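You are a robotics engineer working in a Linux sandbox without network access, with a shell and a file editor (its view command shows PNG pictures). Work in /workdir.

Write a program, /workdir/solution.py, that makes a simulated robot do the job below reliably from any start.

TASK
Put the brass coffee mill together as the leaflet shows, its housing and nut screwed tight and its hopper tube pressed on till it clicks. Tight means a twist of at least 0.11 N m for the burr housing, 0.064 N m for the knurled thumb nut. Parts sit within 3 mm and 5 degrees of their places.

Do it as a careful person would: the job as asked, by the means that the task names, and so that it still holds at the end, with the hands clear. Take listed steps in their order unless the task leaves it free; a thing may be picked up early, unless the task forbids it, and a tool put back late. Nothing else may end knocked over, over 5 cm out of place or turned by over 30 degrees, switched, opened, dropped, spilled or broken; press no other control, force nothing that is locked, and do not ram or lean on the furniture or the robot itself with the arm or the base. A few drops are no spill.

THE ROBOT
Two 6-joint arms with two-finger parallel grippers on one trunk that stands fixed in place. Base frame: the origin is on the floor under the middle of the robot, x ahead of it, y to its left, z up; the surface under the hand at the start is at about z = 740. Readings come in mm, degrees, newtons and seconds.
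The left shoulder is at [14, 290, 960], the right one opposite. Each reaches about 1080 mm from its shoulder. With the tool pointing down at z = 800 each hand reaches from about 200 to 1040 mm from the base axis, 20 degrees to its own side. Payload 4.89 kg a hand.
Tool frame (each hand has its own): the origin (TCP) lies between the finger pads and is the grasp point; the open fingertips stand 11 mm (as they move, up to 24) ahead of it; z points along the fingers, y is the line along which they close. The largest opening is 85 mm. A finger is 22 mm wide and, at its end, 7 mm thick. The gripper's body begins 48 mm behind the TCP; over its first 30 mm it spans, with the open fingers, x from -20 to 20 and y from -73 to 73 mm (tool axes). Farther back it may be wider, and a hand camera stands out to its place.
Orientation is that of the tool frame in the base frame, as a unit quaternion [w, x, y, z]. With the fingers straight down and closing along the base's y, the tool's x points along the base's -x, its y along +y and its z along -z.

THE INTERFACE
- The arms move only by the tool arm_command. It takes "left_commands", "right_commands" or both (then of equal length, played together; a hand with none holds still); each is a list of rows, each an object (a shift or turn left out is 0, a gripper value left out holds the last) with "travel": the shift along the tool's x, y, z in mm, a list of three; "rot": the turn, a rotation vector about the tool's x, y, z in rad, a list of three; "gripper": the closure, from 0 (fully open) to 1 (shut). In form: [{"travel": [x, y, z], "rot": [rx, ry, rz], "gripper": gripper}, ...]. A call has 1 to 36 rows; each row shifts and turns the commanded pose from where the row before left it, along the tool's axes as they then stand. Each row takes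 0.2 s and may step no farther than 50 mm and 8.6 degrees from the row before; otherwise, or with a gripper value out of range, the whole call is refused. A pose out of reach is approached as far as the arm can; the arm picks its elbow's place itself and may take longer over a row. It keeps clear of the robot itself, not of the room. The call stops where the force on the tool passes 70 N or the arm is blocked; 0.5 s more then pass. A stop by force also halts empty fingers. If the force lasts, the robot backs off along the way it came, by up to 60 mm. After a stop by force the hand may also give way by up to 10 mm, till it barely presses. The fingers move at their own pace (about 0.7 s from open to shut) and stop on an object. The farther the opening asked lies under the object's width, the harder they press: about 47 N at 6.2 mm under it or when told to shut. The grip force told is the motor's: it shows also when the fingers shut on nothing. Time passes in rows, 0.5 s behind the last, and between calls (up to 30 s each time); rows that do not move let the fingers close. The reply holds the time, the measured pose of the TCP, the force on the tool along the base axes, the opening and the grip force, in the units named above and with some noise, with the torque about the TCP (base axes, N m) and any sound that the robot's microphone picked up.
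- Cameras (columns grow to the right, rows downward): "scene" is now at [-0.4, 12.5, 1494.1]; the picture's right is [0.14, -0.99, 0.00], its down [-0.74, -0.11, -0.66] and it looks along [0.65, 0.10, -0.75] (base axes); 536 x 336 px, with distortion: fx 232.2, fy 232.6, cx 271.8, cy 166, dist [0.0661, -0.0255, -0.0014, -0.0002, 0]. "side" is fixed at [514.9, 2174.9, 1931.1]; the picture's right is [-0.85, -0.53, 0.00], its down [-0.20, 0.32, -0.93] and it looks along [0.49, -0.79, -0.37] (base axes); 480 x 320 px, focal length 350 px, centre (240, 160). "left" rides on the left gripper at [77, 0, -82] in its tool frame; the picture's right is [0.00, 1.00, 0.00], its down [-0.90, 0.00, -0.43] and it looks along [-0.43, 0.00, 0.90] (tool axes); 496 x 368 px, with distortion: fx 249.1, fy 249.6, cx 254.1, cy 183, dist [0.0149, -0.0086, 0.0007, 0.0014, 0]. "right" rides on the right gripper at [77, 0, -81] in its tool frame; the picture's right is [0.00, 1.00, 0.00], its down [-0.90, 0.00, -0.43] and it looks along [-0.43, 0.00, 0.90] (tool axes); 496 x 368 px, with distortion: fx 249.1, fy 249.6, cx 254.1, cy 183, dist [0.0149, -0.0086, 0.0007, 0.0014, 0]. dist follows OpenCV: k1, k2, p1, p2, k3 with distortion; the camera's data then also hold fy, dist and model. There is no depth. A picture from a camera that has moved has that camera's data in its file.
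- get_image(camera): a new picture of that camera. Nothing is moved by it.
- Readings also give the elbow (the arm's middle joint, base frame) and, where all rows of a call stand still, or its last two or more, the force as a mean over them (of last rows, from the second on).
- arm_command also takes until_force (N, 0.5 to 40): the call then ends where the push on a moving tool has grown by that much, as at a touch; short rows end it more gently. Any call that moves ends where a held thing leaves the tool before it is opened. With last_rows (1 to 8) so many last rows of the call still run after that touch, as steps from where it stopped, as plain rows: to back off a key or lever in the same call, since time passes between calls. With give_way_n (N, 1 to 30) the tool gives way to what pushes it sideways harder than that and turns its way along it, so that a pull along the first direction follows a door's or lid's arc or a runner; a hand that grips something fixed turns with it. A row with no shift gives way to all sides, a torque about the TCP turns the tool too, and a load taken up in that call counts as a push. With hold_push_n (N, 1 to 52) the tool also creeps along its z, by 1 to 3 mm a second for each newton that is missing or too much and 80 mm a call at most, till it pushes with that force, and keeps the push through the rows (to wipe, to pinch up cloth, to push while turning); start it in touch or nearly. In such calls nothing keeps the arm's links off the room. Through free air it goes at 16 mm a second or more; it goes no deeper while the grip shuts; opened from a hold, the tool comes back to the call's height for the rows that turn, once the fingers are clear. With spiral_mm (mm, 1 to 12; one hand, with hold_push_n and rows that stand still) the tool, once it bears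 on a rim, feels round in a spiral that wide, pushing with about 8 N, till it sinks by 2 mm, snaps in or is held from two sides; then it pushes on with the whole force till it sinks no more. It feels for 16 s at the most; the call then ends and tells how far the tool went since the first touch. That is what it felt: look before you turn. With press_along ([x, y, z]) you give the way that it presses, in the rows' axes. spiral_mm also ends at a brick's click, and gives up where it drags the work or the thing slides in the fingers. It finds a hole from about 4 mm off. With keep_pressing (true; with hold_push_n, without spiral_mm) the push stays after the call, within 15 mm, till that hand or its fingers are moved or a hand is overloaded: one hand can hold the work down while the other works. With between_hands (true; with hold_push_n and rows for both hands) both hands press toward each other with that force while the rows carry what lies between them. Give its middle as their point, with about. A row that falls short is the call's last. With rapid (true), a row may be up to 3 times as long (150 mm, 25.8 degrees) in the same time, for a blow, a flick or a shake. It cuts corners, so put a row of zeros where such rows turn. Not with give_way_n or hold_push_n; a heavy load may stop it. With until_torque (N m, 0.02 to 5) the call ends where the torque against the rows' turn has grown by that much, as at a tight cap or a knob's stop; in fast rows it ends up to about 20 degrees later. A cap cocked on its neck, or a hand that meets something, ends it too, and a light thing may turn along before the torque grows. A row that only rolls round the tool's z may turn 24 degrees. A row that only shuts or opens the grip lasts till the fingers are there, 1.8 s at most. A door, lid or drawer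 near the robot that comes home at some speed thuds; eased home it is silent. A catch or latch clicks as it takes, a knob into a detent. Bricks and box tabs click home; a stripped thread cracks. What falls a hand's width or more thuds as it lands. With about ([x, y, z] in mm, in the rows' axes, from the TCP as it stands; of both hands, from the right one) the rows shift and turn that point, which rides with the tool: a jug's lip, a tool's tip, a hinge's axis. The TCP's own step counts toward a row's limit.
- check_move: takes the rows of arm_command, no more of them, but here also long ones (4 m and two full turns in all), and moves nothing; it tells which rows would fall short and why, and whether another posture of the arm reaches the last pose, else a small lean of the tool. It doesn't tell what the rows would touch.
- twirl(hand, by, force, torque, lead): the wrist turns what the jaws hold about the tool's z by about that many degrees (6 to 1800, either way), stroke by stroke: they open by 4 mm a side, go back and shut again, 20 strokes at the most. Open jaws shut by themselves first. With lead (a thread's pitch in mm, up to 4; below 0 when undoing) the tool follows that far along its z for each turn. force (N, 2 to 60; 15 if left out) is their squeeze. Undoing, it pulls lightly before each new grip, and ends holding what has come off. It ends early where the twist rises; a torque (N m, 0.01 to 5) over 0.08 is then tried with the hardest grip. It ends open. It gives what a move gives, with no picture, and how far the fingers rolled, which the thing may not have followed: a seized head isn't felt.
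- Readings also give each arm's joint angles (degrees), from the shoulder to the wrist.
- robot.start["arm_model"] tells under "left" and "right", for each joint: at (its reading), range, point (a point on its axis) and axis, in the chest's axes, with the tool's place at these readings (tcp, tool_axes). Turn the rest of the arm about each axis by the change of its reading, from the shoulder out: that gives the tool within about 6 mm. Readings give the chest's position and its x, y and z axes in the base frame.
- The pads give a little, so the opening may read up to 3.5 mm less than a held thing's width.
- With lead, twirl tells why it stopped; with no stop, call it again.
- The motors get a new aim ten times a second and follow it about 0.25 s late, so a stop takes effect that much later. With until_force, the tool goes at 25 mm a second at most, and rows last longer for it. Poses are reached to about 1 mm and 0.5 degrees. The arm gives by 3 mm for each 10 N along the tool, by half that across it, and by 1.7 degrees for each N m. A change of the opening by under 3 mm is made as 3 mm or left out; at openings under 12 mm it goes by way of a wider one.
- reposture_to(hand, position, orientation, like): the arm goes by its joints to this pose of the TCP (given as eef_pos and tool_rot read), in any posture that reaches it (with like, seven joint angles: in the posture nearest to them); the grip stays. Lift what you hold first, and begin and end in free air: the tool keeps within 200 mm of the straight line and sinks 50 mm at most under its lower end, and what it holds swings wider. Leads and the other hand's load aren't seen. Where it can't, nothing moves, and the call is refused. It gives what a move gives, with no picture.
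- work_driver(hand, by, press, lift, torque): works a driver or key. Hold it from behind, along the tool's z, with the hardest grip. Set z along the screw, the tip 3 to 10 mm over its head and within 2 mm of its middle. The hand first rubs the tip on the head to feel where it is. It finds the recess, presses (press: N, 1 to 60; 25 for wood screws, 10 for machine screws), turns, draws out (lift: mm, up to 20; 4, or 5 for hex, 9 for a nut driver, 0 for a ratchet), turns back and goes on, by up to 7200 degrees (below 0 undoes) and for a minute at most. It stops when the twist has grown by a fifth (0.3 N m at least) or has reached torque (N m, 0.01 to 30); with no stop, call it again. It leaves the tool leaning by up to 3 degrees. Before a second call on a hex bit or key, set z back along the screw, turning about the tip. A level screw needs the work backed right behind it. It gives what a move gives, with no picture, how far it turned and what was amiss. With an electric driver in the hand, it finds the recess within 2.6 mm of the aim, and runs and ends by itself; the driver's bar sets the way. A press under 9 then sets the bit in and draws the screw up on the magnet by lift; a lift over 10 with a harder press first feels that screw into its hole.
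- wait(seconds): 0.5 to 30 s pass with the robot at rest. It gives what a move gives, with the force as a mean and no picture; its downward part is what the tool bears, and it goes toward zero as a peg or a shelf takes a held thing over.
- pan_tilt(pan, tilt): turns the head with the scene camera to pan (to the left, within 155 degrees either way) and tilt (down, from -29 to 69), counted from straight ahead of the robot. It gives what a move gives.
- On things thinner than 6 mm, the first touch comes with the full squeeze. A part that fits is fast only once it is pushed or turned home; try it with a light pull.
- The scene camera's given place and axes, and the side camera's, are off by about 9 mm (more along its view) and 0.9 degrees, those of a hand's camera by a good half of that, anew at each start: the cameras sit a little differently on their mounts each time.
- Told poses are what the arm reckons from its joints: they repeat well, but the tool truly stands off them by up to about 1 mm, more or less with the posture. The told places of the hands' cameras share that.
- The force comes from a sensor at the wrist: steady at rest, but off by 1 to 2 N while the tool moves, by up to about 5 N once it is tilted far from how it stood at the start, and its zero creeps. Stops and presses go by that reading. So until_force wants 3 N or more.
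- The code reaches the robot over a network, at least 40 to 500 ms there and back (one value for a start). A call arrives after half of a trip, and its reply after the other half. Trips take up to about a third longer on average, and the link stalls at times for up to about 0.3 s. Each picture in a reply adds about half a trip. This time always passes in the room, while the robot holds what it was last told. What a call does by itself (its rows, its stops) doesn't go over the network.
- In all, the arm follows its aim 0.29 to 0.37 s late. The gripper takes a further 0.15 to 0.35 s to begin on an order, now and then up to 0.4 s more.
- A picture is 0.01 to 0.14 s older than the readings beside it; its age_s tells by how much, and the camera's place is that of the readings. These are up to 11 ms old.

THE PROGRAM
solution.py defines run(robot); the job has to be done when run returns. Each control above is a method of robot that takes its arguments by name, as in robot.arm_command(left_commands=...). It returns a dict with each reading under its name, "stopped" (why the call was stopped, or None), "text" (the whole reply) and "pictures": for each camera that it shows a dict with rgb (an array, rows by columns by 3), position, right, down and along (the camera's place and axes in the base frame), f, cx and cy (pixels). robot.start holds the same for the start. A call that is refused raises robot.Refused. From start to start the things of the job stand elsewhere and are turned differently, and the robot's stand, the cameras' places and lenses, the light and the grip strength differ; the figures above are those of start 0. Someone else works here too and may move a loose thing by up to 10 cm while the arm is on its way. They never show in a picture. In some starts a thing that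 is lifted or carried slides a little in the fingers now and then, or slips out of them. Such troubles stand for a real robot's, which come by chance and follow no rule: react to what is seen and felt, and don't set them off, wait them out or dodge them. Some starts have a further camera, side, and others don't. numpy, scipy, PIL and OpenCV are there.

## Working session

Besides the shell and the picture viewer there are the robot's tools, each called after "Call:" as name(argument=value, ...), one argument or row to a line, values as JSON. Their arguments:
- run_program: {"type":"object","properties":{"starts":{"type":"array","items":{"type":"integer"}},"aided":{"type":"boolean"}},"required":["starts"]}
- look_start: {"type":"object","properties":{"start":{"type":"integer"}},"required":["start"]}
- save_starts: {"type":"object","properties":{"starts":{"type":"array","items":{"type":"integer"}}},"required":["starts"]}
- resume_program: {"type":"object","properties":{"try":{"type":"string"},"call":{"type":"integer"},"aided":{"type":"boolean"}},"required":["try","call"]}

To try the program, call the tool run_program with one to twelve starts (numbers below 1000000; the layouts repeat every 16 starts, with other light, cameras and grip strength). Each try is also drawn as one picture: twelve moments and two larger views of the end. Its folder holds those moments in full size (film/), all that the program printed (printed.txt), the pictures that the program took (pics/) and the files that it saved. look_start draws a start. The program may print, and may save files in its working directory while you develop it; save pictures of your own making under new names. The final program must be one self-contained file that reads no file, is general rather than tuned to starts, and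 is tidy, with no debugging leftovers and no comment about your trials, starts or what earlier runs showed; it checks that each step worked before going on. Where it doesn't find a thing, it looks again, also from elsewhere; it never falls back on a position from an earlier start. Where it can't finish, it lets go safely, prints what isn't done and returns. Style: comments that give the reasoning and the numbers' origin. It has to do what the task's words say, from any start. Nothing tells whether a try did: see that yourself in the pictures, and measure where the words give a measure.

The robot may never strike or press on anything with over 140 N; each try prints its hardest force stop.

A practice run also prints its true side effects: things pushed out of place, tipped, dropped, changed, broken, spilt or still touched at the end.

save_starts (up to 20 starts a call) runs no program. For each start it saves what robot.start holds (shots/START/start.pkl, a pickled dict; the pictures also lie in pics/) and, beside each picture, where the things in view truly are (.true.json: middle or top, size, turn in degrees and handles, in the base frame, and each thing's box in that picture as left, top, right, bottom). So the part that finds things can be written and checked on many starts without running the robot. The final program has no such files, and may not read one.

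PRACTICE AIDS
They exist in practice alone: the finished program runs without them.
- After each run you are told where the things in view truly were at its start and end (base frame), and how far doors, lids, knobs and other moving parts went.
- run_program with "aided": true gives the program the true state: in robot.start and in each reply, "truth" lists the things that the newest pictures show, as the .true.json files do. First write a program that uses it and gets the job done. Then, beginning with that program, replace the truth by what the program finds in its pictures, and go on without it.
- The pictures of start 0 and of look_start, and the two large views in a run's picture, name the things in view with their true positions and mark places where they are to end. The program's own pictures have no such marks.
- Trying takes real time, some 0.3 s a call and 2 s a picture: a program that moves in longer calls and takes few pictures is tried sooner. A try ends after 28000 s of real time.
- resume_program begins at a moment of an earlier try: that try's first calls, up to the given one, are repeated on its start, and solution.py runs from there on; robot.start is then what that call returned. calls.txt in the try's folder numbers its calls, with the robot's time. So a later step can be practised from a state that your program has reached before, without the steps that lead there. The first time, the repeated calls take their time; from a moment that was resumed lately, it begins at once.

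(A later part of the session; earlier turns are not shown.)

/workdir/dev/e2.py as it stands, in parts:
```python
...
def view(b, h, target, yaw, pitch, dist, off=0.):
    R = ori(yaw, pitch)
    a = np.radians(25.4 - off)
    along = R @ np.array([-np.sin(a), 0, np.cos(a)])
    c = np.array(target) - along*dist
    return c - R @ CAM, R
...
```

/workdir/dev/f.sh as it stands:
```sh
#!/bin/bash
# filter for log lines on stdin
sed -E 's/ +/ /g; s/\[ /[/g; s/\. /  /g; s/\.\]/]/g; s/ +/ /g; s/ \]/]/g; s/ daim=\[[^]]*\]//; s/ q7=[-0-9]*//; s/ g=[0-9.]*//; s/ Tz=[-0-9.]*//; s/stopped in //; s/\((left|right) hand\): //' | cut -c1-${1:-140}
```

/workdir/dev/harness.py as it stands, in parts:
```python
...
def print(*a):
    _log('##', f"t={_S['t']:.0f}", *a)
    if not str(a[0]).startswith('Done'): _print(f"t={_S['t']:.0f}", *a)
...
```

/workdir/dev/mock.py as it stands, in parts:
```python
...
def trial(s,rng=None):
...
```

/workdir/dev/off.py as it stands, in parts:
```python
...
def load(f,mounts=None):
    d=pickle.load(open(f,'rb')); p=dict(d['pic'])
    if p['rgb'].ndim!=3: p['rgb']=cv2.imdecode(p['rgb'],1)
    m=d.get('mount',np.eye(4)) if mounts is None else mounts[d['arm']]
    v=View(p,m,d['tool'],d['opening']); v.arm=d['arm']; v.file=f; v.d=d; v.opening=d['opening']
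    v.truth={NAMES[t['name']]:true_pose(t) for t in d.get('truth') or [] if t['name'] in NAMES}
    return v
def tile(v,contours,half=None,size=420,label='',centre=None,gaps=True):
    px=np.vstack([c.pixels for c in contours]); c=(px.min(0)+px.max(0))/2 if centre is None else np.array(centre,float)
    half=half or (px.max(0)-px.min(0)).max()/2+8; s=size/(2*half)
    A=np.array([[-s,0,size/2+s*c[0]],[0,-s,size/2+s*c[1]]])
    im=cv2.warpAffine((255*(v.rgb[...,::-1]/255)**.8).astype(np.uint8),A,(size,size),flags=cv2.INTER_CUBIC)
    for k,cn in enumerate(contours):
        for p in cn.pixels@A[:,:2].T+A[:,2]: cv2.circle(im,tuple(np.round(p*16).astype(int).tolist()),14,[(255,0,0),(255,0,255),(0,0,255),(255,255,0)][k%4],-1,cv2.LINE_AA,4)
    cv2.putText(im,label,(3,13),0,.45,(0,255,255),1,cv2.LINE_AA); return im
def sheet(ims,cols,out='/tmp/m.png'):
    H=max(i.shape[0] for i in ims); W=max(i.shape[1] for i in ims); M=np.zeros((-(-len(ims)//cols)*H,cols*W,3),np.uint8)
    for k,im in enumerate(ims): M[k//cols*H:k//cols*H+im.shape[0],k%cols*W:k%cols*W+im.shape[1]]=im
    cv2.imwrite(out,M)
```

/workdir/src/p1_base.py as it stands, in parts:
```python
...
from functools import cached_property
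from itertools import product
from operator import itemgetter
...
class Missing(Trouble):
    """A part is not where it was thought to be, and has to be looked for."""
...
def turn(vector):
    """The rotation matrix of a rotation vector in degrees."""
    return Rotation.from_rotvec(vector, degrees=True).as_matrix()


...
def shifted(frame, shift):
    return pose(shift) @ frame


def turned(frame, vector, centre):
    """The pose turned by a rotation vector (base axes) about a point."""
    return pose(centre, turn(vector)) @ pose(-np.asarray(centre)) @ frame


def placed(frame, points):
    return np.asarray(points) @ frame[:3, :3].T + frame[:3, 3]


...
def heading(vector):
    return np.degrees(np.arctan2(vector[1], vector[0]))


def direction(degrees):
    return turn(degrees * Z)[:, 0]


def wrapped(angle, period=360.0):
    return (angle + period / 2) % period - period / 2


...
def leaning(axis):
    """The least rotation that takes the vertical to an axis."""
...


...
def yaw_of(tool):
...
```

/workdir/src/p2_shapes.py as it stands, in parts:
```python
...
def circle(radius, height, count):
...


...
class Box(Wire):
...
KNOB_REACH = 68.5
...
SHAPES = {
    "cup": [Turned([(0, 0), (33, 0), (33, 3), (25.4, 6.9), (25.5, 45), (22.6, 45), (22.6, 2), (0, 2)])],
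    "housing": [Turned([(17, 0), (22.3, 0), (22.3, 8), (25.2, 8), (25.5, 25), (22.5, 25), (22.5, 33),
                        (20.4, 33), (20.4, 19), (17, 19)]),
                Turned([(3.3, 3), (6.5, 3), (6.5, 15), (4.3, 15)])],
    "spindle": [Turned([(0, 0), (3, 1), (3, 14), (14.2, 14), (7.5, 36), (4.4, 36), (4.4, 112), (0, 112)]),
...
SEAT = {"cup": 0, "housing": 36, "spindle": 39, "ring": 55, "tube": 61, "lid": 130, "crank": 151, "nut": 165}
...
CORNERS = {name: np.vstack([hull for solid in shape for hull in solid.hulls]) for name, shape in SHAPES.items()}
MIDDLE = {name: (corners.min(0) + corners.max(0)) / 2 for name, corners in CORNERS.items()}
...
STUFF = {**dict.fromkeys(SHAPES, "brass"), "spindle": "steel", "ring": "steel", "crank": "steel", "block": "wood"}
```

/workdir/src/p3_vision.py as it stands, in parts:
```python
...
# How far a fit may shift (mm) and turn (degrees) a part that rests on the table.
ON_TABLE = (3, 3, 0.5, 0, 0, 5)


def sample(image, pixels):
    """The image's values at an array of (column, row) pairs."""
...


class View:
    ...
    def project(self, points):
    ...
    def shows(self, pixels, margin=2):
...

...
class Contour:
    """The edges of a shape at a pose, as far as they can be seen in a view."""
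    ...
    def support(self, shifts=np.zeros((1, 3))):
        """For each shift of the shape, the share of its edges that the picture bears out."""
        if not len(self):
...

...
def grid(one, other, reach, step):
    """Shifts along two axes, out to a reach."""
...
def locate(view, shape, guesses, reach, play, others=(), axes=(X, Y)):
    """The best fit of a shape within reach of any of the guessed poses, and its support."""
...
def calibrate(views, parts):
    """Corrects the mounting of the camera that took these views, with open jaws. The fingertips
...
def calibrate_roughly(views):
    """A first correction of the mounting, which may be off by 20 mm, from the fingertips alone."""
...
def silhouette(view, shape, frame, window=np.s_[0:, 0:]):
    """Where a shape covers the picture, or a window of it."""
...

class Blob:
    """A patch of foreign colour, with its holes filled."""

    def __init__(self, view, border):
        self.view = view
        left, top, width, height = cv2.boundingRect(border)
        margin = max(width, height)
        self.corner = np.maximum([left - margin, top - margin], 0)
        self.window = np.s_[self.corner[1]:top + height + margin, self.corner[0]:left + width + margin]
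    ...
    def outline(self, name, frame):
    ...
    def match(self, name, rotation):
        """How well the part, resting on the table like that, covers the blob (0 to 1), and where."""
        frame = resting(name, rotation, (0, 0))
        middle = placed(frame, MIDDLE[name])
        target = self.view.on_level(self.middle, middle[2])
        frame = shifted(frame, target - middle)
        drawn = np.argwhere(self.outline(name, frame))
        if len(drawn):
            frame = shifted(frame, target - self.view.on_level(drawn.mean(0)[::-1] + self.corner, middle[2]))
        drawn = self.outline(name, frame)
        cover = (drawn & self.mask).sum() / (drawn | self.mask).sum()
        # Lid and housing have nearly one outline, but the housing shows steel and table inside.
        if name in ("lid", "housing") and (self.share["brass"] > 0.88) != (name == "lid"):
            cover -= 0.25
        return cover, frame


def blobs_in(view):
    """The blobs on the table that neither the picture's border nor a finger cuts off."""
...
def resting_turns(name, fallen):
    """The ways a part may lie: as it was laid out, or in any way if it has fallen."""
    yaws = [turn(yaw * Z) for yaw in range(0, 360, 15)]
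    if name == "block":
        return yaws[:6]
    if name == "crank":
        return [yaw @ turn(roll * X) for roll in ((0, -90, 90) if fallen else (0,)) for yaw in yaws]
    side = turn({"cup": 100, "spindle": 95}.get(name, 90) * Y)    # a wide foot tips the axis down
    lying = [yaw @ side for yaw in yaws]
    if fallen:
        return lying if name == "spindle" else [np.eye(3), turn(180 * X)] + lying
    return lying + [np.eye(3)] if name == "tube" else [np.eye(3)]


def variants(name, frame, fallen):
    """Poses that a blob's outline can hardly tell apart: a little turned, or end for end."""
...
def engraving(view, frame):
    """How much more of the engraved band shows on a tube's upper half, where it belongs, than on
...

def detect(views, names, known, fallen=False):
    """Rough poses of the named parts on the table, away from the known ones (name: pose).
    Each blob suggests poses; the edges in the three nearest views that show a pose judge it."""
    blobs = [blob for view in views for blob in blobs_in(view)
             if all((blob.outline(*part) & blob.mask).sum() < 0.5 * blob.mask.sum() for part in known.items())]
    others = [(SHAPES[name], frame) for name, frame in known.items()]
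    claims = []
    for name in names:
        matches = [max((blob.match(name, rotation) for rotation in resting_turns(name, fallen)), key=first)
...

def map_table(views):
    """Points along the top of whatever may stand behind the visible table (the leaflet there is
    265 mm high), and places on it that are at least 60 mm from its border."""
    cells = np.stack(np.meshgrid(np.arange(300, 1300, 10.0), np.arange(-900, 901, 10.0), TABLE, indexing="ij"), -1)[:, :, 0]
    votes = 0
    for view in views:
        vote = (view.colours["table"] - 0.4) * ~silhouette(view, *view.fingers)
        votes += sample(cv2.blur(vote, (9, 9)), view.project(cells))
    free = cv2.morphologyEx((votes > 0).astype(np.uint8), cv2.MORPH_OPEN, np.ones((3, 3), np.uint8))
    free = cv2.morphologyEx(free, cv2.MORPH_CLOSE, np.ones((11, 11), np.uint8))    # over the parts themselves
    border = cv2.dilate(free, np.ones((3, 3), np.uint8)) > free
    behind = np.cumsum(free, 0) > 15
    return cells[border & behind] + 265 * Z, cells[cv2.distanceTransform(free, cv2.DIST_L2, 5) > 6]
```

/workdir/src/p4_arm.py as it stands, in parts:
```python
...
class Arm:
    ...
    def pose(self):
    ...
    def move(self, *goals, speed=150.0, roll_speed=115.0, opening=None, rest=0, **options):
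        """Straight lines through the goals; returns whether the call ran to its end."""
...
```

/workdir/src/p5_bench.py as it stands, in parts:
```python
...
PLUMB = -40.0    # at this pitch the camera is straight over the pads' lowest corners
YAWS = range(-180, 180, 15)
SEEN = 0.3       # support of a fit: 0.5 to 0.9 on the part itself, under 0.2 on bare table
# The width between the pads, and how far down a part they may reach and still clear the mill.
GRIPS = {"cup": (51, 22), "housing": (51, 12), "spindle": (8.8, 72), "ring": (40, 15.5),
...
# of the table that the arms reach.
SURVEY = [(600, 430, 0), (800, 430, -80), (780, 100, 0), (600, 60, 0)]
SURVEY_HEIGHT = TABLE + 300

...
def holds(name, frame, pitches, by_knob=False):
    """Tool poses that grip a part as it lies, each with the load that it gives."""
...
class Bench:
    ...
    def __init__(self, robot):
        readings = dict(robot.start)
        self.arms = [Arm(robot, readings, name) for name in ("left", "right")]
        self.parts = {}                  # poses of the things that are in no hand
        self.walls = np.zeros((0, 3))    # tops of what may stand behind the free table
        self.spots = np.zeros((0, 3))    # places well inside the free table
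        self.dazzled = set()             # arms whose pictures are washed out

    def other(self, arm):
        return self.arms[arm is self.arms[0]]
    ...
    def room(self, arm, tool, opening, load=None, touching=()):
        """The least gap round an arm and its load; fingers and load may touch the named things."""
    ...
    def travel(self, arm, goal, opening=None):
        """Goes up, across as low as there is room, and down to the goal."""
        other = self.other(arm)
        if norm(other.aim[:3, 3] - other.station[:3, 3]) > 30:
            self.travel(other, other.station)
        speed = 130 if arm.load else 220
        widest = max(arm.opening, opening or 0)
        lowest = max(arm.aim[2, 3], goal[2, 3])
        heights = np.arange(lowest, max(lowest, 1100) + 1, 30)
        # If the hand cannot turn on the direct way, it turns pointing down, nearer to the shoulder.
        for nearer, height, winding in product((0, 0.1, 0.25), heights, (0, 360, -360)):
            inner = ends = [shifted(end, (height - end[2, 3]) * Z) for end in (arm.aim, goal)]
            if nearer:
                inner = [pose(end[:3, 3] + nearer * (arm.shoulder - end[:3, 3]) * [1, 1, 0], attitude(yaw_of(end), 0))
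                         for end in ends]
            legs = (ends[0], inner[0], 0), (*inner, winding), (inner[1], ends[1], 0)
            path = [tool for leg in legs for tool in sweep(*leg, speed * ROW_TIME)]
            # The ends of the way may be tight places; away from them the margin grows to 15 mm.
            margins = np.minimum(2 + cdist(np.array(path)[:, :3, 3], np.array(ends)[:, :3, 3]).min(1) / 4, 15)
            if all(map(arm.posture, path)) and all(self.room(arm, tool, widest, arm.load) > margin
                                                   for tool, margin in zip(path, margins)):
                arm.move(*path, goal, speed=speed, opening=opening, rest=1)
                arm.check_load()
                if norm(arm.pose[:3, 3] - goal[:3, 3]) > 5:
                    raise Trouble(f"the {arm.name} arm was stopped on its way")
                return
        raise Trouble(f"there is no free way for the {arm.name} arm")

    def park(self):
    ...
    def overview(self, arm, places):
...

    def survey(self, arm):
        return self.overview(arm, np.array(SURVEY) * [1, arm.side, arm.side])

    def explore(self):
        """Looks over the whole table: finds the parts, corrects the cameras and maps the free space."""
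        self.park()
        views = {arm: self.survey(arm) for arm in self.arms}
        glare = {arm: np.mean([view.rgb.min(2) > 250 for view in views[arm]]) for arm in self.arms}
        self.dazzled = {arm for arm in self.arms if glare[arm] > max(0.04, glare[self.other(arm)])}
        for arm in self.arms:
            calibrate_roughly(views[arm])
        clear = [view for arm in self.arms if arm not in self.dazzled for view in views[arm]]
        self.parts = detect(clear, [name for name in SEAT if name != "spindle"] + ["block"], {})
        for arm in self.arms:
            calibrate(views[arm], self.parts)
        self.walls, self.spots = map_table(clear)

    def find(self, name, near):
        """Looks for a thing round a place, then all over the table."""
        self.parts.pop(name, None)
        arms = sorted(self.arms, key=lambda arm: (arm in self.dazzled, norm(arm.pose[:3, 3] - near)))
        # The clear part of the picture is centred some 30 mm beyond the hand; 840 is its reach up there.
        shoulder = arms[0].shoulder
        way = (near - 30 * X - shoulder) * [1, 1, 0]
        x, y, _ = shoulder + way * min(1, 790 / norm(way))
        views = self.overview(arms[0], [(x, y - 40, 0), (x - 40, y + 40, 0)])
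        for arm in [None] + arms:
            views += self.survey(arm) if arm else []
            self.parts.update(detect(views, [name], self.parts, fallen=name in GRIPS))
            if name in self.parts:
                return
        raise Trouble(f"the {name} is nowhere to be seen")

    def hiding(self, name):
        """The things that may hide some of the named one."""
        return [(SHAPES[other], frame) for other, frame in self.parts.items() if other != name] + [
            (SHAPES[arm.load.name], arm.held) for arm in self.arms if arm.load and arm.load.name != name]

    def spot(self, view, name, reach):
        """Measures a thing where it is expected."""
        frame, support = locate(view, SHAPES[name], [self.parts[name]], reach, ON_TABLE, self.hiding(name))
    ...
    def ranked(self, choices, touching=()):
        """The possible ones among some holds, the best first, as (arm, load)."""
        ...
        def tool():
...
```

View /tmp/m.png

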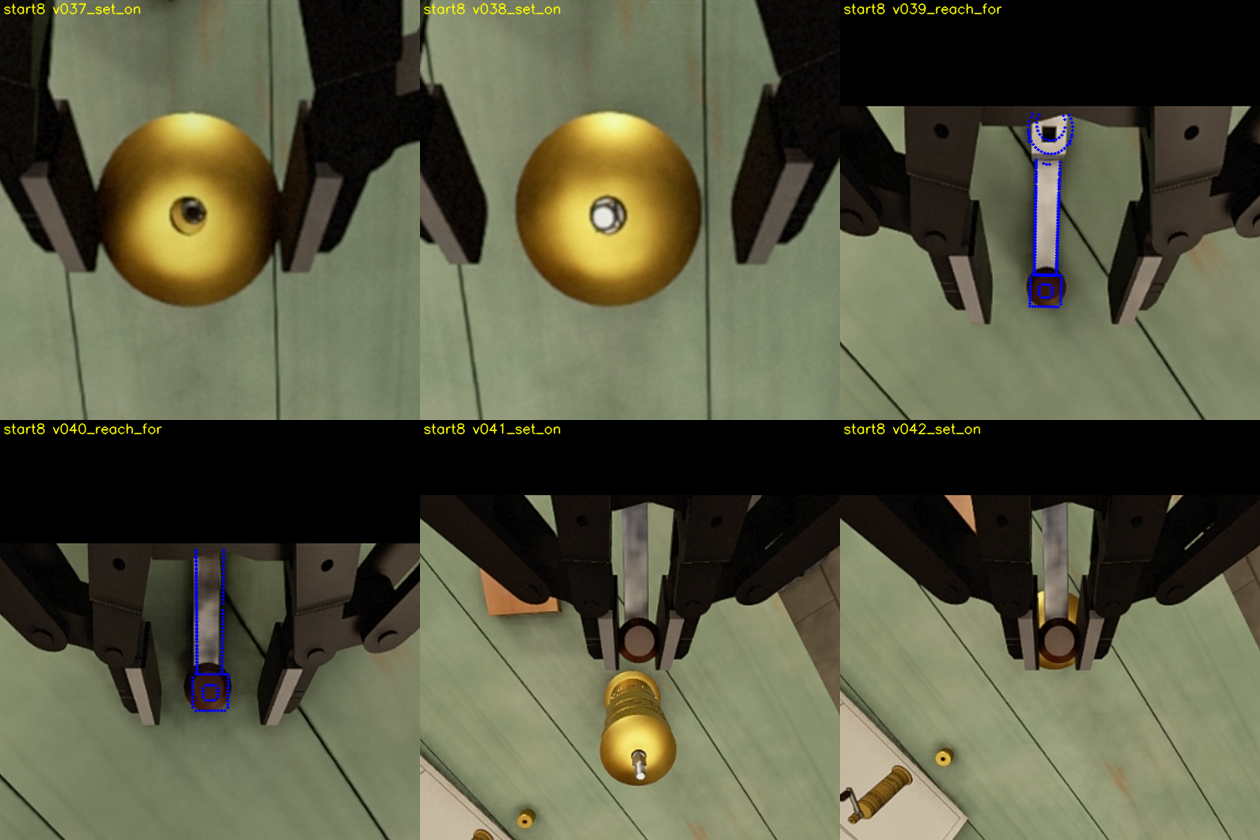

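```bash
cd /workdir && cat > /tmp/z.py <<'E'
exec(open('/workdir/dev/off.py').read())
ims=[]
for d,n in (('029_start8',38),('029_start8',41),('029_start8',32),('029_start8',36),('029_start8',19),('029_start8',24),('029_start8',17),('029_start8',33)):
    v=load(glob.glob(f'/workdir/runs/{d}/v{n:03d}_*')[0]); P=v.d['parts']
    c=v.project(placed(P['spindle'],120*Z))
    class E: pixels=np.array([[-99,-99.]])
    dist=norm(v.pose[:3,3]-placed(P['spindle'],120*Z))
    ims.append(tile(v,[E],int(3500/dist),320,f'{n} d={dist:.0f}',c))
sheet(ims,4)
E
python3 /tmp/z.py; grep -h "jaws<take" runs/02[89]*/log.txt | dev/f.sh | awk '{print $0}' | sed -E 's/.* w=([0-9.]*).*/\1/' | tr '\n' ' '
```

```text
50.4 50.4 8.8 38.8 50.8 50.2 8.9 38.3 38.9 50.8 50.8 50.8 50.8 8.8 38.4 50.8 50.8 8.8 39.5 50.8 50.8 50.5 18.8 
```

View /tmp/m.png

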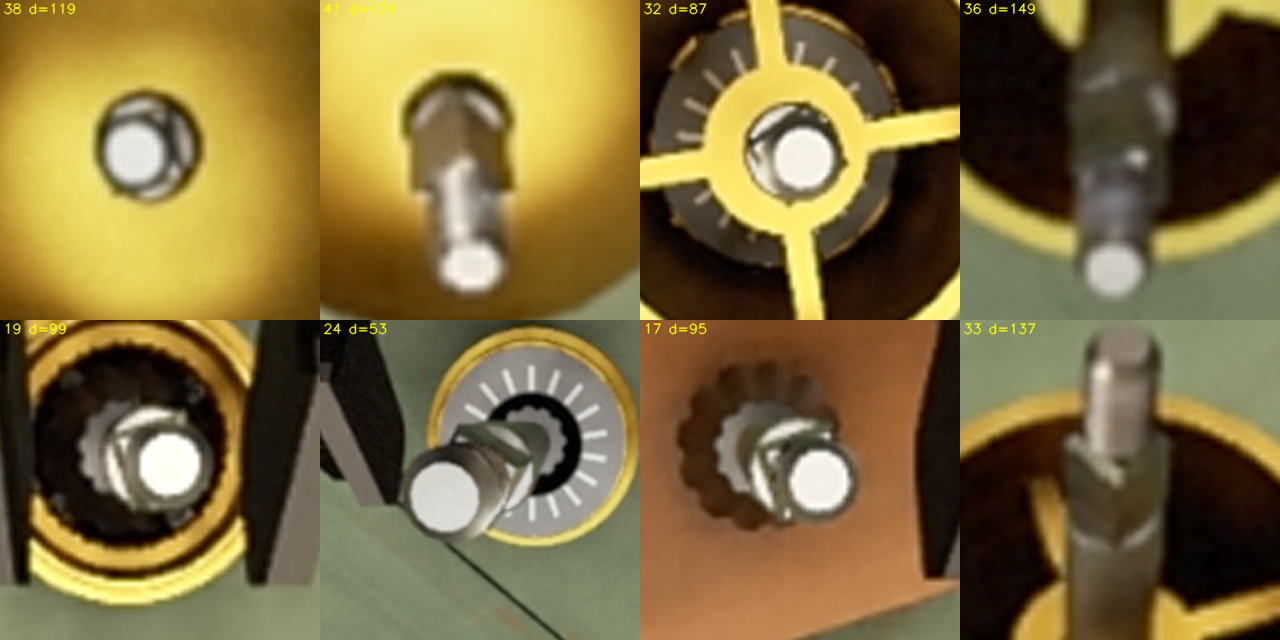

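```bash
cd /workdir && cat > /tmp/z.py <<'E'
exec(open('/workdir/dev/off.py').read())
ims=[]
for half in (3.1,3.3,3.5):
  print(half)
  for d,n in (('029_start8',38),('029_start8',41),('029_start8',32),('029_start8',36),('029_start8',19),('029_start8',24),('029_start8',17),('029_start8',33)):
    v=load(glob.glob(f'/workdir/runs/{d}/v{n:03d}_*')[0]); P=v.d['parts']
    oth=[(SHAPES[k],P[k]) for k in P if k!='spindle']
    sh=[Box((-half,half),(-half,half),(112,123)),SHAPES['spindle'][2]]
    T,s=locate(v,SHAPES['spindle'][2:],[P['spindle']],5,(3,3,0,0,0,0),oth)
    T=pose(T[:3,3],leaning(T[:3,2]))
    R=[locate(v,sh,[T@pose(rotation=turn(y*Z))],1,(.5,.5,.5,0,0,0),oth) for y in range(0,90,6)]
    k=np.argmax([r[1] for r in R]); print(n,k*6,(100*np.array([r[1] for r in R])).astype(int))
    c=v.project(placed(T,120*Z)); dist=norm(v.pose[:3,3]-placed(T,120*Z))
    if half==3.3: ims.append(tile(v,[Contour(v,sh,R[k][0],oth)],int(3500/dist),320,f'{n} d={dist:.0f}',c))
sheet(ims,4)
E
python3 /tmp/z.py; grep -E "^v0(17|19|24|32|33|36|38|41)" runs/029_start8/log.txt | grep -o "^v0..\|spindle[^;]*"| tr '\n' ' '
```

```text
3.1
38 18 [60 60 60 61 59 56 54 57 53 55 54 49 50 52 55]
41 0 [59 58 57 58 57 56 56 54 52 53 53 51 51 54 55]
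32 12 [61 70 70 63 67 64 60 59 60 62 62 62 59 60 61]
36 12 [46 49 50 49 49 47 47 48 48 46 47 48 47 47 46]
19 12 [67 73 74 71 72 71 63 68 67 65 60 63 63 68 66]
24 18 [53 61 62 62 59 55 48 48 46 45 51 50 51 53 55]
17 54 [61 59 56 55 54 56 60 60 64 69 66 66 67 62 58]
33 18 [34 37 39 40 38 35 33 33 35 33 31 33 35 35 36]
3.3
38 18 [59 60 58 60 57 56 55 52 52 52 50 49 55 53 53]
41 0 [60 59 57 58 56 56 57 56 53 54 52 51 53 54 54]
32 24 [60 67 67 67 69 65 63 59 62 64 64 62 61 58 59]
36 24 [47 50 49 51 52 49 48 48 48 46 47 46 48 49 49]
19 24 [66 71 70 69 72 70 65 66 65 62 62 62 63 67 66]
24 6 [58 60 55 57 55 53 42 50 46 43 49 52 53 54 53]
17 54 [58 58 57 59 57 59 58 63 62 67 66 63 65 61 57]
33 18 [38 36 38 39 37 33 34 33 37 34 34 33 35 35 37]
3.5
38 6 [58 61 58 59 56 57 56 57 56 56 53 54 54 52 56]
41 0 [60 57 56 56 55 55 58 57 55 54 53 52 54 54 55]
32 6 [67 73 70 68 69 64 61 61 62 63 66 62 65 61 62]
36 24 [51 51 50 52 52 50 49 48 47 46 47 46 47 51 52]
19 6 [67 70 68 67 69 68 65 66 67 67 66 66 67 69 66]
24 6 [51 55 51 49 54 53 45 49 46 43 52 51 55 52 54]
17 60 [60 58 56 58 57 59 61 59 62 60 62 59 62 59 55]
33 48 [35 35 38 37 36 33 34 36 38 35 35 35 36 38 37]
v017 spindle [659, -31] z745 y-117 t0 v019 spindle [627, 137] z779 y-166 t1 v024 spindle [627, 138] z779 y-166 t0 v032 spindle [627, 137] z779 y-166 t0 v033 spindle [627, 137] z779 y-166 t0 v036 spindle [627, 138] z779 y-166 t0 v038 spindle [627, 138] z779 y-166 t0 v041 spindle [627, 138] z779 y-166 t0 
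```

View /tmp/m.png

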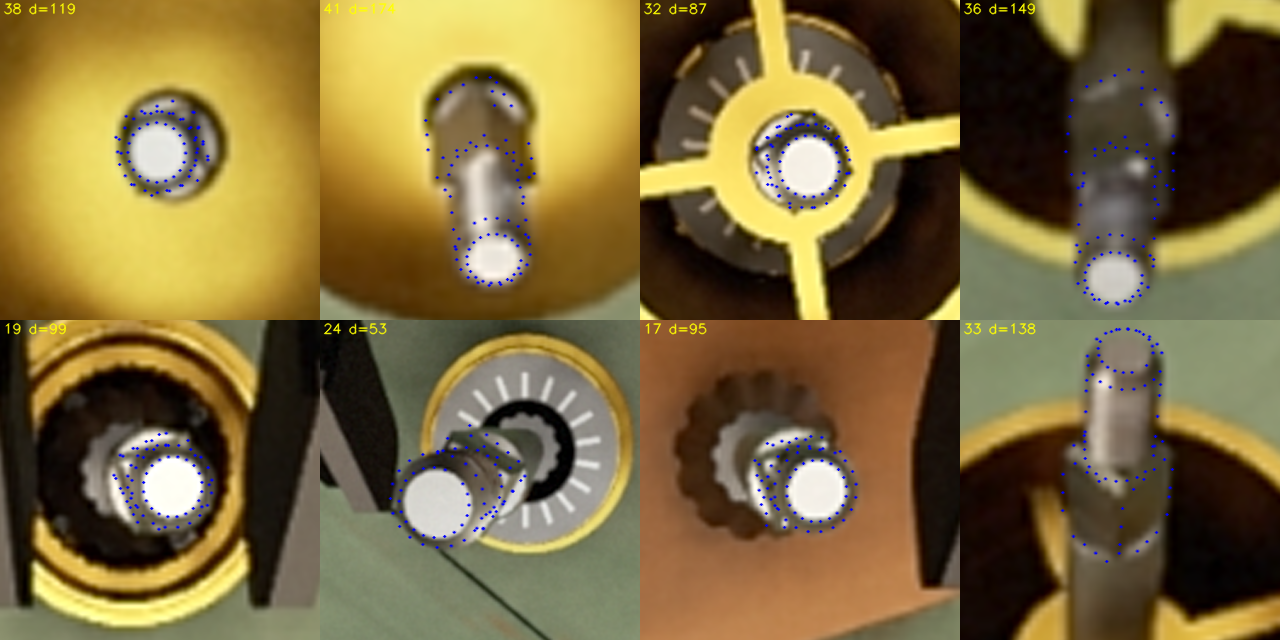

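```bash
cd /workdir && cat > /tmp/z.py <<'E'
exec(open('/workdir/dev/off.py').read())
import time
for d in sorted(glob.glob('/workdir/runs/029*')):
  tot=np.zeros(3,complex)
  for f in sorted(glob.glob(d+'/v*set_on*')+glob.glob(d+'/v*press*')):
    v=load(f); P=v.d['parts']
    if 'spindle' not in P or P['spindle'][2,3]<770 or 'spindle' not in v.truth: continue
    ty=heading(v.truth['spindle'][:3,0])
    oth=[(SHAPES[k],P[k]) for k in P if k!='spindle']+([(SHAPES[v.d['load'][0]],v.tool@v.d['load'][1])] if v.d['load'] else [])
    T,s=locate(v,SHAPES['spindle'][2:],[P['spindle']],6,(3,3,0,0,0,0),oth)
    foot=P['spindle'][:3,3]; T=pose(foot,leaning(placed(T,136*Z)-foot))
    ys=np.arange(0,90,7.5); out=[]
    G=[T@pose(rotation=turn(y*Z)) for y in ys]
    for k,S in enumerate(([locate(v,SHAPES['spindle'][1:],[g],1,(.5,.5,.5,0,0,0),oth)[1] for g in G],
       [Contour(v,SHAPES['spindle'][1:2],g,oth+[(SHAPES['spindle'],g)]).support()[0] for g in G],
       [Contour(v,SHAPES['spindle'][1:2],g,oth+[(SHAPES['spindle'],g)]).support(grid(X,Y,.6,.3)).max() for g in G])):
        c=np.mean(S*np.exp(4j*np.radians(ys))); tot[k]+=c
        out.append(f'{wrapped(np.angle(c,deg=True)/4-ty,90):6.1f} ({abs(c):.3f})')
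    print(d[-7:],f[-15:],f"{(v.d['load'] or ['-'])[0]:6s} s={s:.2f} d={norm(v.pose[:3,3]-placed(T,120*Z)):4.0f}",*out)
  print('   total',wrapped(np.angle(tot,deg=True)/4-ty,90))
E
python3 /tmp/z.py
```

```text
_start1 v022_set_on.pkl -      s=0.77 d=  90    4.1 (0.016)    4.2 (0.059)    5.7 (0.048)
_start1 v029_set_on.pkl ring   s=0.43 d= 118   -0.8 (0.024)   -1.9 (0.052)    0.1 (0.060)
_start1 v030_set_on.pkl ring   s=0.59 d= 186  -21.7 (0.015)  -21.9 (0.057)  -22.8 (0.072)
_start1 v031_set_on.pkl -      s=0.61 d=  59    0.4 (0.024)   -1.0 (0.098)    1.7 (0.087)
_start1 v037_set_on.pkl tube   s=0.59 d= 140   -1.0 (0.017)   -0.5 (0.051)   -2.8 (0.051)
_start1 v038_set_on.pkl tube   s=0.45 d= 212   38.3 (0.006)   36.4 (0.023)   35.6 (0.024)
_start1 v039_set_on.pkl -      s=0.57 d=  93    1.5 (0.030)   -7.7 (0.058)   -4.4 (0.089)
_start1 _press_tube.pkl -      s=0.39 d= 142   -7.0 (0.012)   -7.9 (0.033)   -5.1 (0.018)
   total [-1.47 -3.95 -3.1 ]
start12 v022_set_on.pkl -      s=0.79 d=  84   -7.9 (0.016)   -5.2 (0.045)    3.2 (0.051)
start12 v025_set_on.pkl ring   s=0.85 d= 104    1.7 (0.040)   -0.6 (0.067)   -0.2 (0.071)
start12 v026_set_on.pkl ring   s=0.86 d= 171   -5.1 (0.009)   -1.6 (0.046)   -9.0 (0.053)
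start12 v027_set_on.pkl -      s=0.70 d=  46   -1.7 (0.029)   -1.9 (0.170)   -1.8 (0.105)
   total [-1.61 -2.04 -1.81]
   total [15. 15. 15.]
_start8 v019_set_on.pkl -      s=0.76 d=  99   -4.1 (0.043)    0.0 (0.137)    1.6 (0.082)
_start8 v022_set_on.pkl ring   s=0.64 d= 117   -8.4 (0.050)   -4.8 (0.072)   -1.5 (0.054)
_start8 v023_set_on.pkl ring   s=0.87 d= 178   40.2 (0.010)   39.1 (0.030)   38.3 (0.032)
_start8 v024_set_on.pkl -      s=0.44 d=  53   -7.4 (0.037)   -4.9 (0.073)   -2.4 (0.074)
_start8 v030_set_on.pkl tube   s=0.55 d= 134   -1.3 (0.008)   -2.4 (0.036)   -4.1 (0.036)
_start8 v031_set_on.pkl tube   s=0.70 d= 206   12.8 (0.018)   16.1 (0.059)    7.9 (0.031)
_start8 v032_set_on.pkl -      s=0.75 d=  87    1.1 (0.025)    0.4 (0.097)    1.7 (0.073)
_start8 _press_tube.pkl -      s=0.31 d= 138    0.6 (0.012)   -3.3 (0.051)   -2.7 (0.030)
_start8 v036_set_on.pkl lid    s=0.55 d= 149    2.5 (0.007)   -1.8 (0.023)   -3.4 (0.025)
_start8 v037_set_on.pkl lid    s=0.56 d= 171   10.1 (0.016)    9.5 (0.059)    5.7 (0.044)
_start8 v038_set_on.pkl -      s=0.60 d= 119    0.7 (0.025)   -4.4 (0.039)    5.9 (0.021)
_start8 v041_set_on.pkl crank  s=0.64 d= 174    3.5 (0.015)    5.2 (0.043)    1.8 (0.039)
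_start8 v042_set_on.pkl crank  s=0.00 d= 174  -14.0 (0.000)  -14.0 (0.000)  -14.0 (0.000)
_start8 v043_set_on.pkl crank  s=0.67 d= 176   14.3 (0.006)   14.1 (0.017)  -11.6 (0.001)
_start8 v044_set_on.pkl crank  s=0.00 d= 178  -14.0 (0.000)  -14.0 (0.000)  -14.0 (0.000)
   total [-1.15  1.25  1.15]
```

```bash
cd /workdir && cp -r src /tmp/src_ctx3 && python3 - <<'E'
import re
def sub(f,a,b,n=1):
    s=open(f).read(); assert s.count(a)>=1,(f,a); open(f,'w').write(s.replace(a,b) if n==0 else s.replace(a,b,n))
V='src/p3_vision.py'
sub(V,'''        if name in ("lid", "housing") and (self.share["brass"] > 0.88) != (name == "lid"):
            cover -= 0.25
''','''        if name in ("lid", "housing") and (self.share["brass"] > 0.88) != (name == "lid"):
            cover -= 0.25
        if name == "crank" and knob_tint(self.view, frame) < 0:
            cover -= 0.25
''')
sub(V,'''class Blob:''','''def knob_tint(view, frame):
    """How much redder a crank is where its wooden knob belongs than at its hub."""
    ends = np.array([circle(5, 7, 12), circle(5, 18, 12) + KNOB_REACH * X])
    red, _, blue = sample(view.rgb, view.project(placed(frame, ends))).mean(1).T + 4
    return red[1] / blue[1] - red[0] / blue[0]


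class Blob:''')
s=open(V).read()
a=s.index('def detect('); b=s.index('def map_table')
s=s[:a]+'''def judge(views, name, guesses, known):
    """The best of some guessed poses, and its support in the three nearest views that show it."""
    shape, others = SHAPES[name], [(SHAPES[other], frame) for other, frame in known.items()]
    clear = [view for view in views if view.shows(view.project(placed(guesses[0], CORNERS[name]))).all()
             and not (silhouette(view, shape, guesses[0]) & silhouette(view, *view.fingers)).any()]
    clear.sort(key=lambda view: norm(view.pose[:3, 3] - guesses[0][:3, 3]))
    fits = [locate(view, shape, guesses, 6, ON_TABLE, others) for view in clear[:3]] or [(guesses[0], -1)]
    frame = fits[0][0]
    if name == "tube" and sum(engraving(view, fit[0]) for view, fit in zip(clear, fits)) < -0.3:
        frame = turned(frame, 180 * frame[:3, 0], placed(frame, MIDDLE[name]))
    return frame, np.mean([support for _, support in fits])


def detect(views, names, known, fallen=False):
    """Rough poses of the named parts on the table, away from the known ones (name: pose).
    Each blob suggests poses, and the edges judge them."""
    blobs = [blob for view in views for blob in blobs_in(view)
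             if all((blob.outline(*part) & blob.mask).sum() < 0.5 * blob.mask.sum() for part in known.items())]
    claims = []
    for name in names:
        matches = [max((blob.match(name, rotation) for rotation in resting_turns(name, fallen)), key=first)
                   for blob in blobs if blob.stuff == STUFF[name]]
        places = []
        for cover, frame in sorted(matches, key=first, reverse=True):
            place = placed(frame, MIDDLE[name])
            if cover > 0.45 and all(norm(place - other) > 15 for other in places):
                places.append(place)
                frame, support = judge(views, name, variants(name, frame, fallen), known)
                claims.append((cover + support, name, frame))
    found = {}
    for merit, name, frame in sorted(claims, key=first, reverse=True):
        gaps = [norm(placed(frame, MIDDLE[name]) - placed(where, MIDDLE[other])) for other, where in found.items()]
        if merit > 0.9 and name not in found and min(gaps, default=np.inf) > 30:
            found[name] = frame
            if name == "block":    # the upright spindle makes no blob of its own
                frame, support = judge(views, "spindle", [shifted(frame, 5 * Z)], {**known, **found})
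                if support > SEEN:
                    found["spindle"] = frame
    return found


'''+s[b:]
s=s.replace('''ON_TABLE = (3, 3, 0.5, 0, 0, 5)
''','''ON_TABLE = (3, 3, 0.5, 0, 0, 5)
SEEN = 0.3    # the support of a fit is 0.5 to 0.9 on the part itself, and under 0.2 on bare table
''')
s=s.replace('''    if fallen:
        return lying if name == "spindle" else [np.eye(3), turn(180 * X)] + lying
''','''    if name == "spindle":
        return lying
    if fallen and name in SEAT:
        return [np.eye(3), turn(180 * X)] + lying
''')
open(V,'w').write(s)
sub('src/p5_bench.py','''SEEN = 0.3       # support of a fit: 0.5 to 0.9 on the part itself, under 0.2 on bare table
''','')
E
cat > dev/m5.py <<'E'
# detection test on saved survey views: m5.py glob...
exec(open('/workdir/dev/off.py').read())
import time
names=list(SEAT)+['block']
_j=judge; LOG=[]
def judge(views,name,g,k):
    r=_j(views,name,g,k); LOG.append((name,placed(r[0],MIDDLE[name]),sys._getframe(1).f_locals.get('cover'),r[1],len(g))); return r
for d in sorted(sum((glob.glob('/workdir/runs/'+a) for a in sys.argv[1:]),[])):
    M={'left':np.eye(4),'right':np.eye(4)}
    V=[load(f,M) for f in sorted(glob.glob(d+'/v*survey.pkl')+glob.glob(d+'/v00[1-8]*overview.pkl'))]
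    tr={}; [tr.update(v.truth) for v in V]; tr['block']=shifted(tr['spindle'],-5*Z)
    for a in M: calibrate_roughly([v for v in V if v.arm==a])
    t1=time.time(); LOG.clear()
    F=detect([v for v in V if (v.rgb.min(2)>250).mean()<.04],names,{}); t2=time.time()
    o=[]
    for n in names:
        ok=[(c+s,c,s) for m,p,c,s,_ in LOG if m==n and norm(p-placed(tr[n],MIDDLE[n]))<20] or [(0,0,0)]
        bad=[(c+s,c,s) for m,p,c,s,_ in LOG if m==n and norm(p-placed(tr[n],MIDDLE[n]))>20] or [(0,0,0)]
        e=norm(F[n][:3,3]-tr[n][:3,3]) if n in F else 999
        if n=='tube' and n in F: e=norm(placed(F[n],MIDDLE[n])-placed(tr[n],MIDDLE[n]))
        o.append('%s%s %.0f+%.0f/%.0f'%(n[:3],' BAD%.0f'%e if e>8 else '',100*max(ok)[1],100*max(ok)[2],100*max(bad)[0]))
    print(d.split('/')[-1],*o,f'{t2-t1:.1f}s')
E
python3 dev/m5.py '025*' '026*' '028*' '029*'
```

```text
025_start12 cup 97+76/111 hou 93+68/121 spi 6+55/90 rin 94+72/0 tub 96+66/127 lid 97+75/148 cra 83+62/0 nut 89+82/0 blo 88+73/0 3.8s
026_start16 cup 98+72/101 hou 92+60/115 spi 5+55/87 rin 92+70/0 tub 91+57/131 lid 96+72/132 cra 79+71/0 nut 88+79/0 blo 90+68/0 3.5s
026_start19 cup 96+74/105 hou 94+65/114 spi 6+47/82 rin 91+69/0 tub 96+68/124 lid 97+76/141 cra 71+49/0 nut 84+72/0 blo 80+68/0 3.8s
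026_start21 cup 98+75/119 hou 95+67/115 spi 7+58/88 rin 93+71/0 tub 96+62/124 lid 95+72/151 cra 73+65/0 nut 92+81/0 blo 90+71/0 4.0s
026_start22 cup 98+78/106 hou 94+61/125 spi 7+58/89 rin 93+71/0 tub 92+67/123 lid 95+77/131 cra 76+68/0 nut 80+73/0 blo 90+72/0 4.2s
026_start25 cup 96+76/110 hou 94+61/116 spi 7+67/91 rin 94+75/0 tub 91+68/124 lid 92+77/147 cra 85+67/0 nut 85+80/0 blo 88+73/0 3.6s
026_start30 cup 90+73/102 hou 93+62/113 spi 7+51/0 rin 91+67/0 tub 91+58/119 lid 93+69/133 cra 65+57/0 nut 74+56/0 blo 86+66/0 2.1s
026_start31 cup 98+77/98 hou 95+53/114 spi 7+50/86 rin 95+70/0 tub 91+63/128 lid 97+75/133 cra 81+68/0 nut 85+67/-44 blo 93+67/0 3.5s
026_start45 cup 93+78/103 hou 88+65/112 spi 6+57/95 rin 89+76/0 tub 93+69/127 lid 95+75/156 cra 80+70/0 nut 77+76/83 blo 81+74/0 3.9s
028_start0 cup 94+73/100 hou 92+59/106 spi 5+55/89 rin 94+67/0 tub 91+62/107 lid 95+70/135 cra 78+70/0 nut 89+79/0 blo 88+69/0 4.3s
029_start1 cup 97+77/107 hou 93+52/126 spi 6+47/86 rin 93+76/0 tub 95+63/111 lid 97+76/144 cra 84+63/75 nut 86+71/69 blo 91+67/0 5.0s
029_start12 cup 98+75/105 hou 92+61/126 spi 5+54/89 rin 95+71/0 tub 96+65/125 lid 97+76/157 cra 84+59/0 nut 88+82/0 blo 87+71/0 4.3s
029_start3 cup 98+78/119 hou 98+72/127 spi 5+52/86 rin 91+69/0 tub 96+62/127 lid 97+78/139 cra 80+66/68 nut 81+59/0 blo 91+69/0 5.1s
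029_start8 cup 98+79/109 hou 95+59/125 spi 6+51/93 rin 98+85/0 tub 93+62/128 lid 97+76/135 cra 81+71/0 nut 92+78/0 blo 93+69/0 4.0s
```

```bash
cd /workdir && python3 - <<'E'
def sub(f,a,b):
    s=open(f).read(); assert s.count(a)==1,(f,a,s.count(a)); open(f,'w').write(s.replace(a,b))
def cut(f,a,b,new):
    s=open(f).read(); i=s.index(a); j=s.index(b,i) if b else len(s); open(f,'w').write(s[:i]+new+s[j:])
B='src/p5_bench.py'
cut(B,'    def survey(self','    def hiding','''    def survey(self, arm):
        """Pictures of the arm's half of the table, taken from other places each time."""
        return self.overview(arm, (SURVEY + next(self.offsets[arm])) * [1, arm.side, arm.side])

    def explore(self):
        """Looks over the whole table: finds the parts, corrects the cameras and maps the free space."""
        self.park()
        views = {arm: self.survey(arm) for arm in self.arms}
        glare = {arm: np.mean([view.rgb.min(2) > 250 for view in views[arm]]) for arm in self.arms}
        self.dazzled = {arm for arm in self.arms if glare[arm] > max(0.04, glare[self.other(arm)])}
        for arm in self.arms:
            calibrate_roughly(views[arm])
        clear = [view for arm in self.arms if arm not in self.dazzled for view in views[arm]]
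        self.parts = detect(clear, [*SEAT, "block"], {})
        for arm in self.arms:
            calibrate(views[arm], self.parts)
        self.walls, self.spots = map_table(clear)
        for name in SEAT:
            if name not in self.parts:
                self.find(name, np.mean(self.spots, 0))

    def find(self, name, near):
        """Looks for a thing round a place, then all over the table."""
        names = [name, "block"] if name == "spindle" else [name]
        known = {other: frame for other, frame in self.parts.items() if other not in names}
        arms = sorted(self.arms, key=lambda arm: (arm in self.dazzled, norm(arm.pose[:3, 3] - near)))
        # The clear part of the picture is centred some 30 mm beyond the hand; 790 is its reach up there.
        shoulder = arms[0].shoulder
        way = (near - 30 * X - shoulder) * [1, 1, 0]
        x, y, _ = shoulder + way * min(1, 790 / norm(way))
        views = self.overview(arms[0], [(x, y - 40, 0), (x - 40, y + 40, 0)])
        for arm in [None] + arms:
            views += self.survey(arm) if arm else []
            found = detect(views, names, known, fallen=True)
            if name in found:
                self.parts.update(found)
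                return
        raise Missing(name, "is nowhere to be seen")

''')
sub(B,'''SURVEY = [(600, 430, 0), (800, 430, -80), (780, 100, 0), (600, 60, 0)]
''','''SURVEY = np.array([(600, 430, 0), (800, 430, -80), (780, 100, 0), (600, 60, 0)])
SURVEY_OFFSETS = [(0, 0, 0), (-50, -70, -20), (-90, 60, 20)]
''')
sub(B,'''        self.dazzled = set()             # arms whose pictures are washed out
''','''        self.dazzled = set()             # arms whose pictures are washed out
        self.offsets = {arm: cycle(SURVEY_OFFSETS) for arm in self.arms}
''')
sub('src/p1_base.py','from itertools import product','from itertools import cycle, product')
cut(B,'''            if all(map(arm.posture, path)) and''','''                arm.move(*path, goal''','''            if all(map(arm.posture, path)) and all(self.room(arm, tool, widest, arm.load) > margin
                                                   for tool, margin in zip(path, margins)):
''')
E
python3 dev/mock.py 0 5 2>&1 | tail -3; cat > /tmp/d5.py <<'E'
import sys; sys.argv=['x','0']; __name__='m'
exec(open('/workdir/dev/mock.py').read())
A=trial(5)
print({n:(T[:3,3].round(),round(heading(T[:3,0]))) for n,T in A.parts.items()})
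for arm,load in A.ranked(holds('crank',A.parts['crank'],[PLUMB]),A.on_mill):
    print(arm.name,load.frame[:3,0])
    for yaw in YAWS:
        seated = pose(A.parts[A.mill][:3, 3], turn(yaw * Z)) @ inv(load.frame)
        way = [shifted(seated, height * Z) for height in (151, 215)]
        aside = shifted(seated, 165 * Z + 75 * direction(yaw_of(seated)))
        print('  ',yaw,round(yaw_of(seated)),[round(max(-99,A.room(arm,t,32,None,A.on_mill+['crank']))) for t in way],[round(max(-99,A.room(arm,t,16,load,['crank']))) for t in (aside,shifted(aside,80*Z))])
E
python3 /tmp/d5.py
```

```text
5  FAIL put the crank on: the crank cannot be brought upright into a hand [ 625. -144.] ['tube', 'tube', 'crank', 'crank', 'crank', 'crank'] 335s cpu 6
5  FAIL put the crank on: the crank cannot be brought upright into a hand [ 625. -144.] ['tube', 'tube', 'crank', 'crank', 'crank', 'crank'] 335s cpu 6
{'nut': (array([533.,  43., 740.]), 12), 'block': (array([669.,  46., 740.]), -59), 'spindle': (array([ 625., -144.,  776.]), -75), 'mill up to the lid': (array([ 625., -144.,  740.]), -110), 'crank': (array([507.,  -2., 740.]), -53)}
right [ 0.77 -0.    0.64]
   -180 0 [46, 98] [2, -99]
   -165 15 [46, 98] [1, -99]
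   -150 30 [46, 98] [-99, -99]
   -135 45 [46, 98] [1, -99]
   -120 60 [46, 98] [2, 71]
   -105 75 [46, 98] [2, 71]
   -90 -270 [46, 98] [2, 71]
   -75 -255 [46, 98] [1, 71]
   -60 -240 [46, 98] [1, 71]
   -45 -225 [46, 98] [1, 71]
   -30 -210 [46, 98] [1, 71]
   -15 -195 [46, 98] [2, 71]
   0 -180 [46, 98] [1, 71]
   15 -165 [-99, -99] [-99, -99]
   30 -150 [46, 98] [1, 71]
   45 -135 [46, 98] [1, 71]
   60 -120 [46, 98] [1, 71]
   75 -105 [46, 98] [2, 71]
   90 -90 [46, 98] [2, 71]
   105 -75 [46, 98] [1, 71]
   120 -60 [46, 98] [1, 71]
   135 -45 [46, 98] [1, 71]
   150 -30 [46, 98] [1, 71]
   165 -15 [46, 98] [2, 71]
left [ 0.77 -0.    0.64]
   -180 0 [-99, -99] [-99, -99]
   -165 15 [-99, -99] [-99, -99]
   -150 30 [46, 98] [-99, -99]
   -135 45 [46, 98] [1, 71]
   -120 60 [46, 98] [2, 71]
   -105 75 [46, 98] [2, 71]
   -90 -270 [46, 98] [2, 71]
   -75 -255 [46, 98] [1, 71]
   -60 -240 [46, 98] [1, 71]
   -45 -225 [-99, -99] [1, 71]
   -30 -210 [-99, -99] [-99, -99]
   -15 -195 [46, 98] [2, 71]
   0 -180 [46, 98] [1, 71]
   15 -165 [46, 98] [1, 71]
   30 -150 [46, 98] [1, 71]
   45 -135 [46, 98] [1, 71]
   60 -120 [46, 98] [1, -99]
   75 -105 [-99, -99] [-99, -99]
   90 -90 [-99, -99] [-99, -99]
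   105 -75 [-99, -99] [-99, -99]
   120 -60 [-99, -99] [-99, -99]
   135 -45 [-99, -99] [-99, -99]
   150 -30 [-99, -99] [-99, -99]
   165 -15 [-99, -99] [-99, -99]
```

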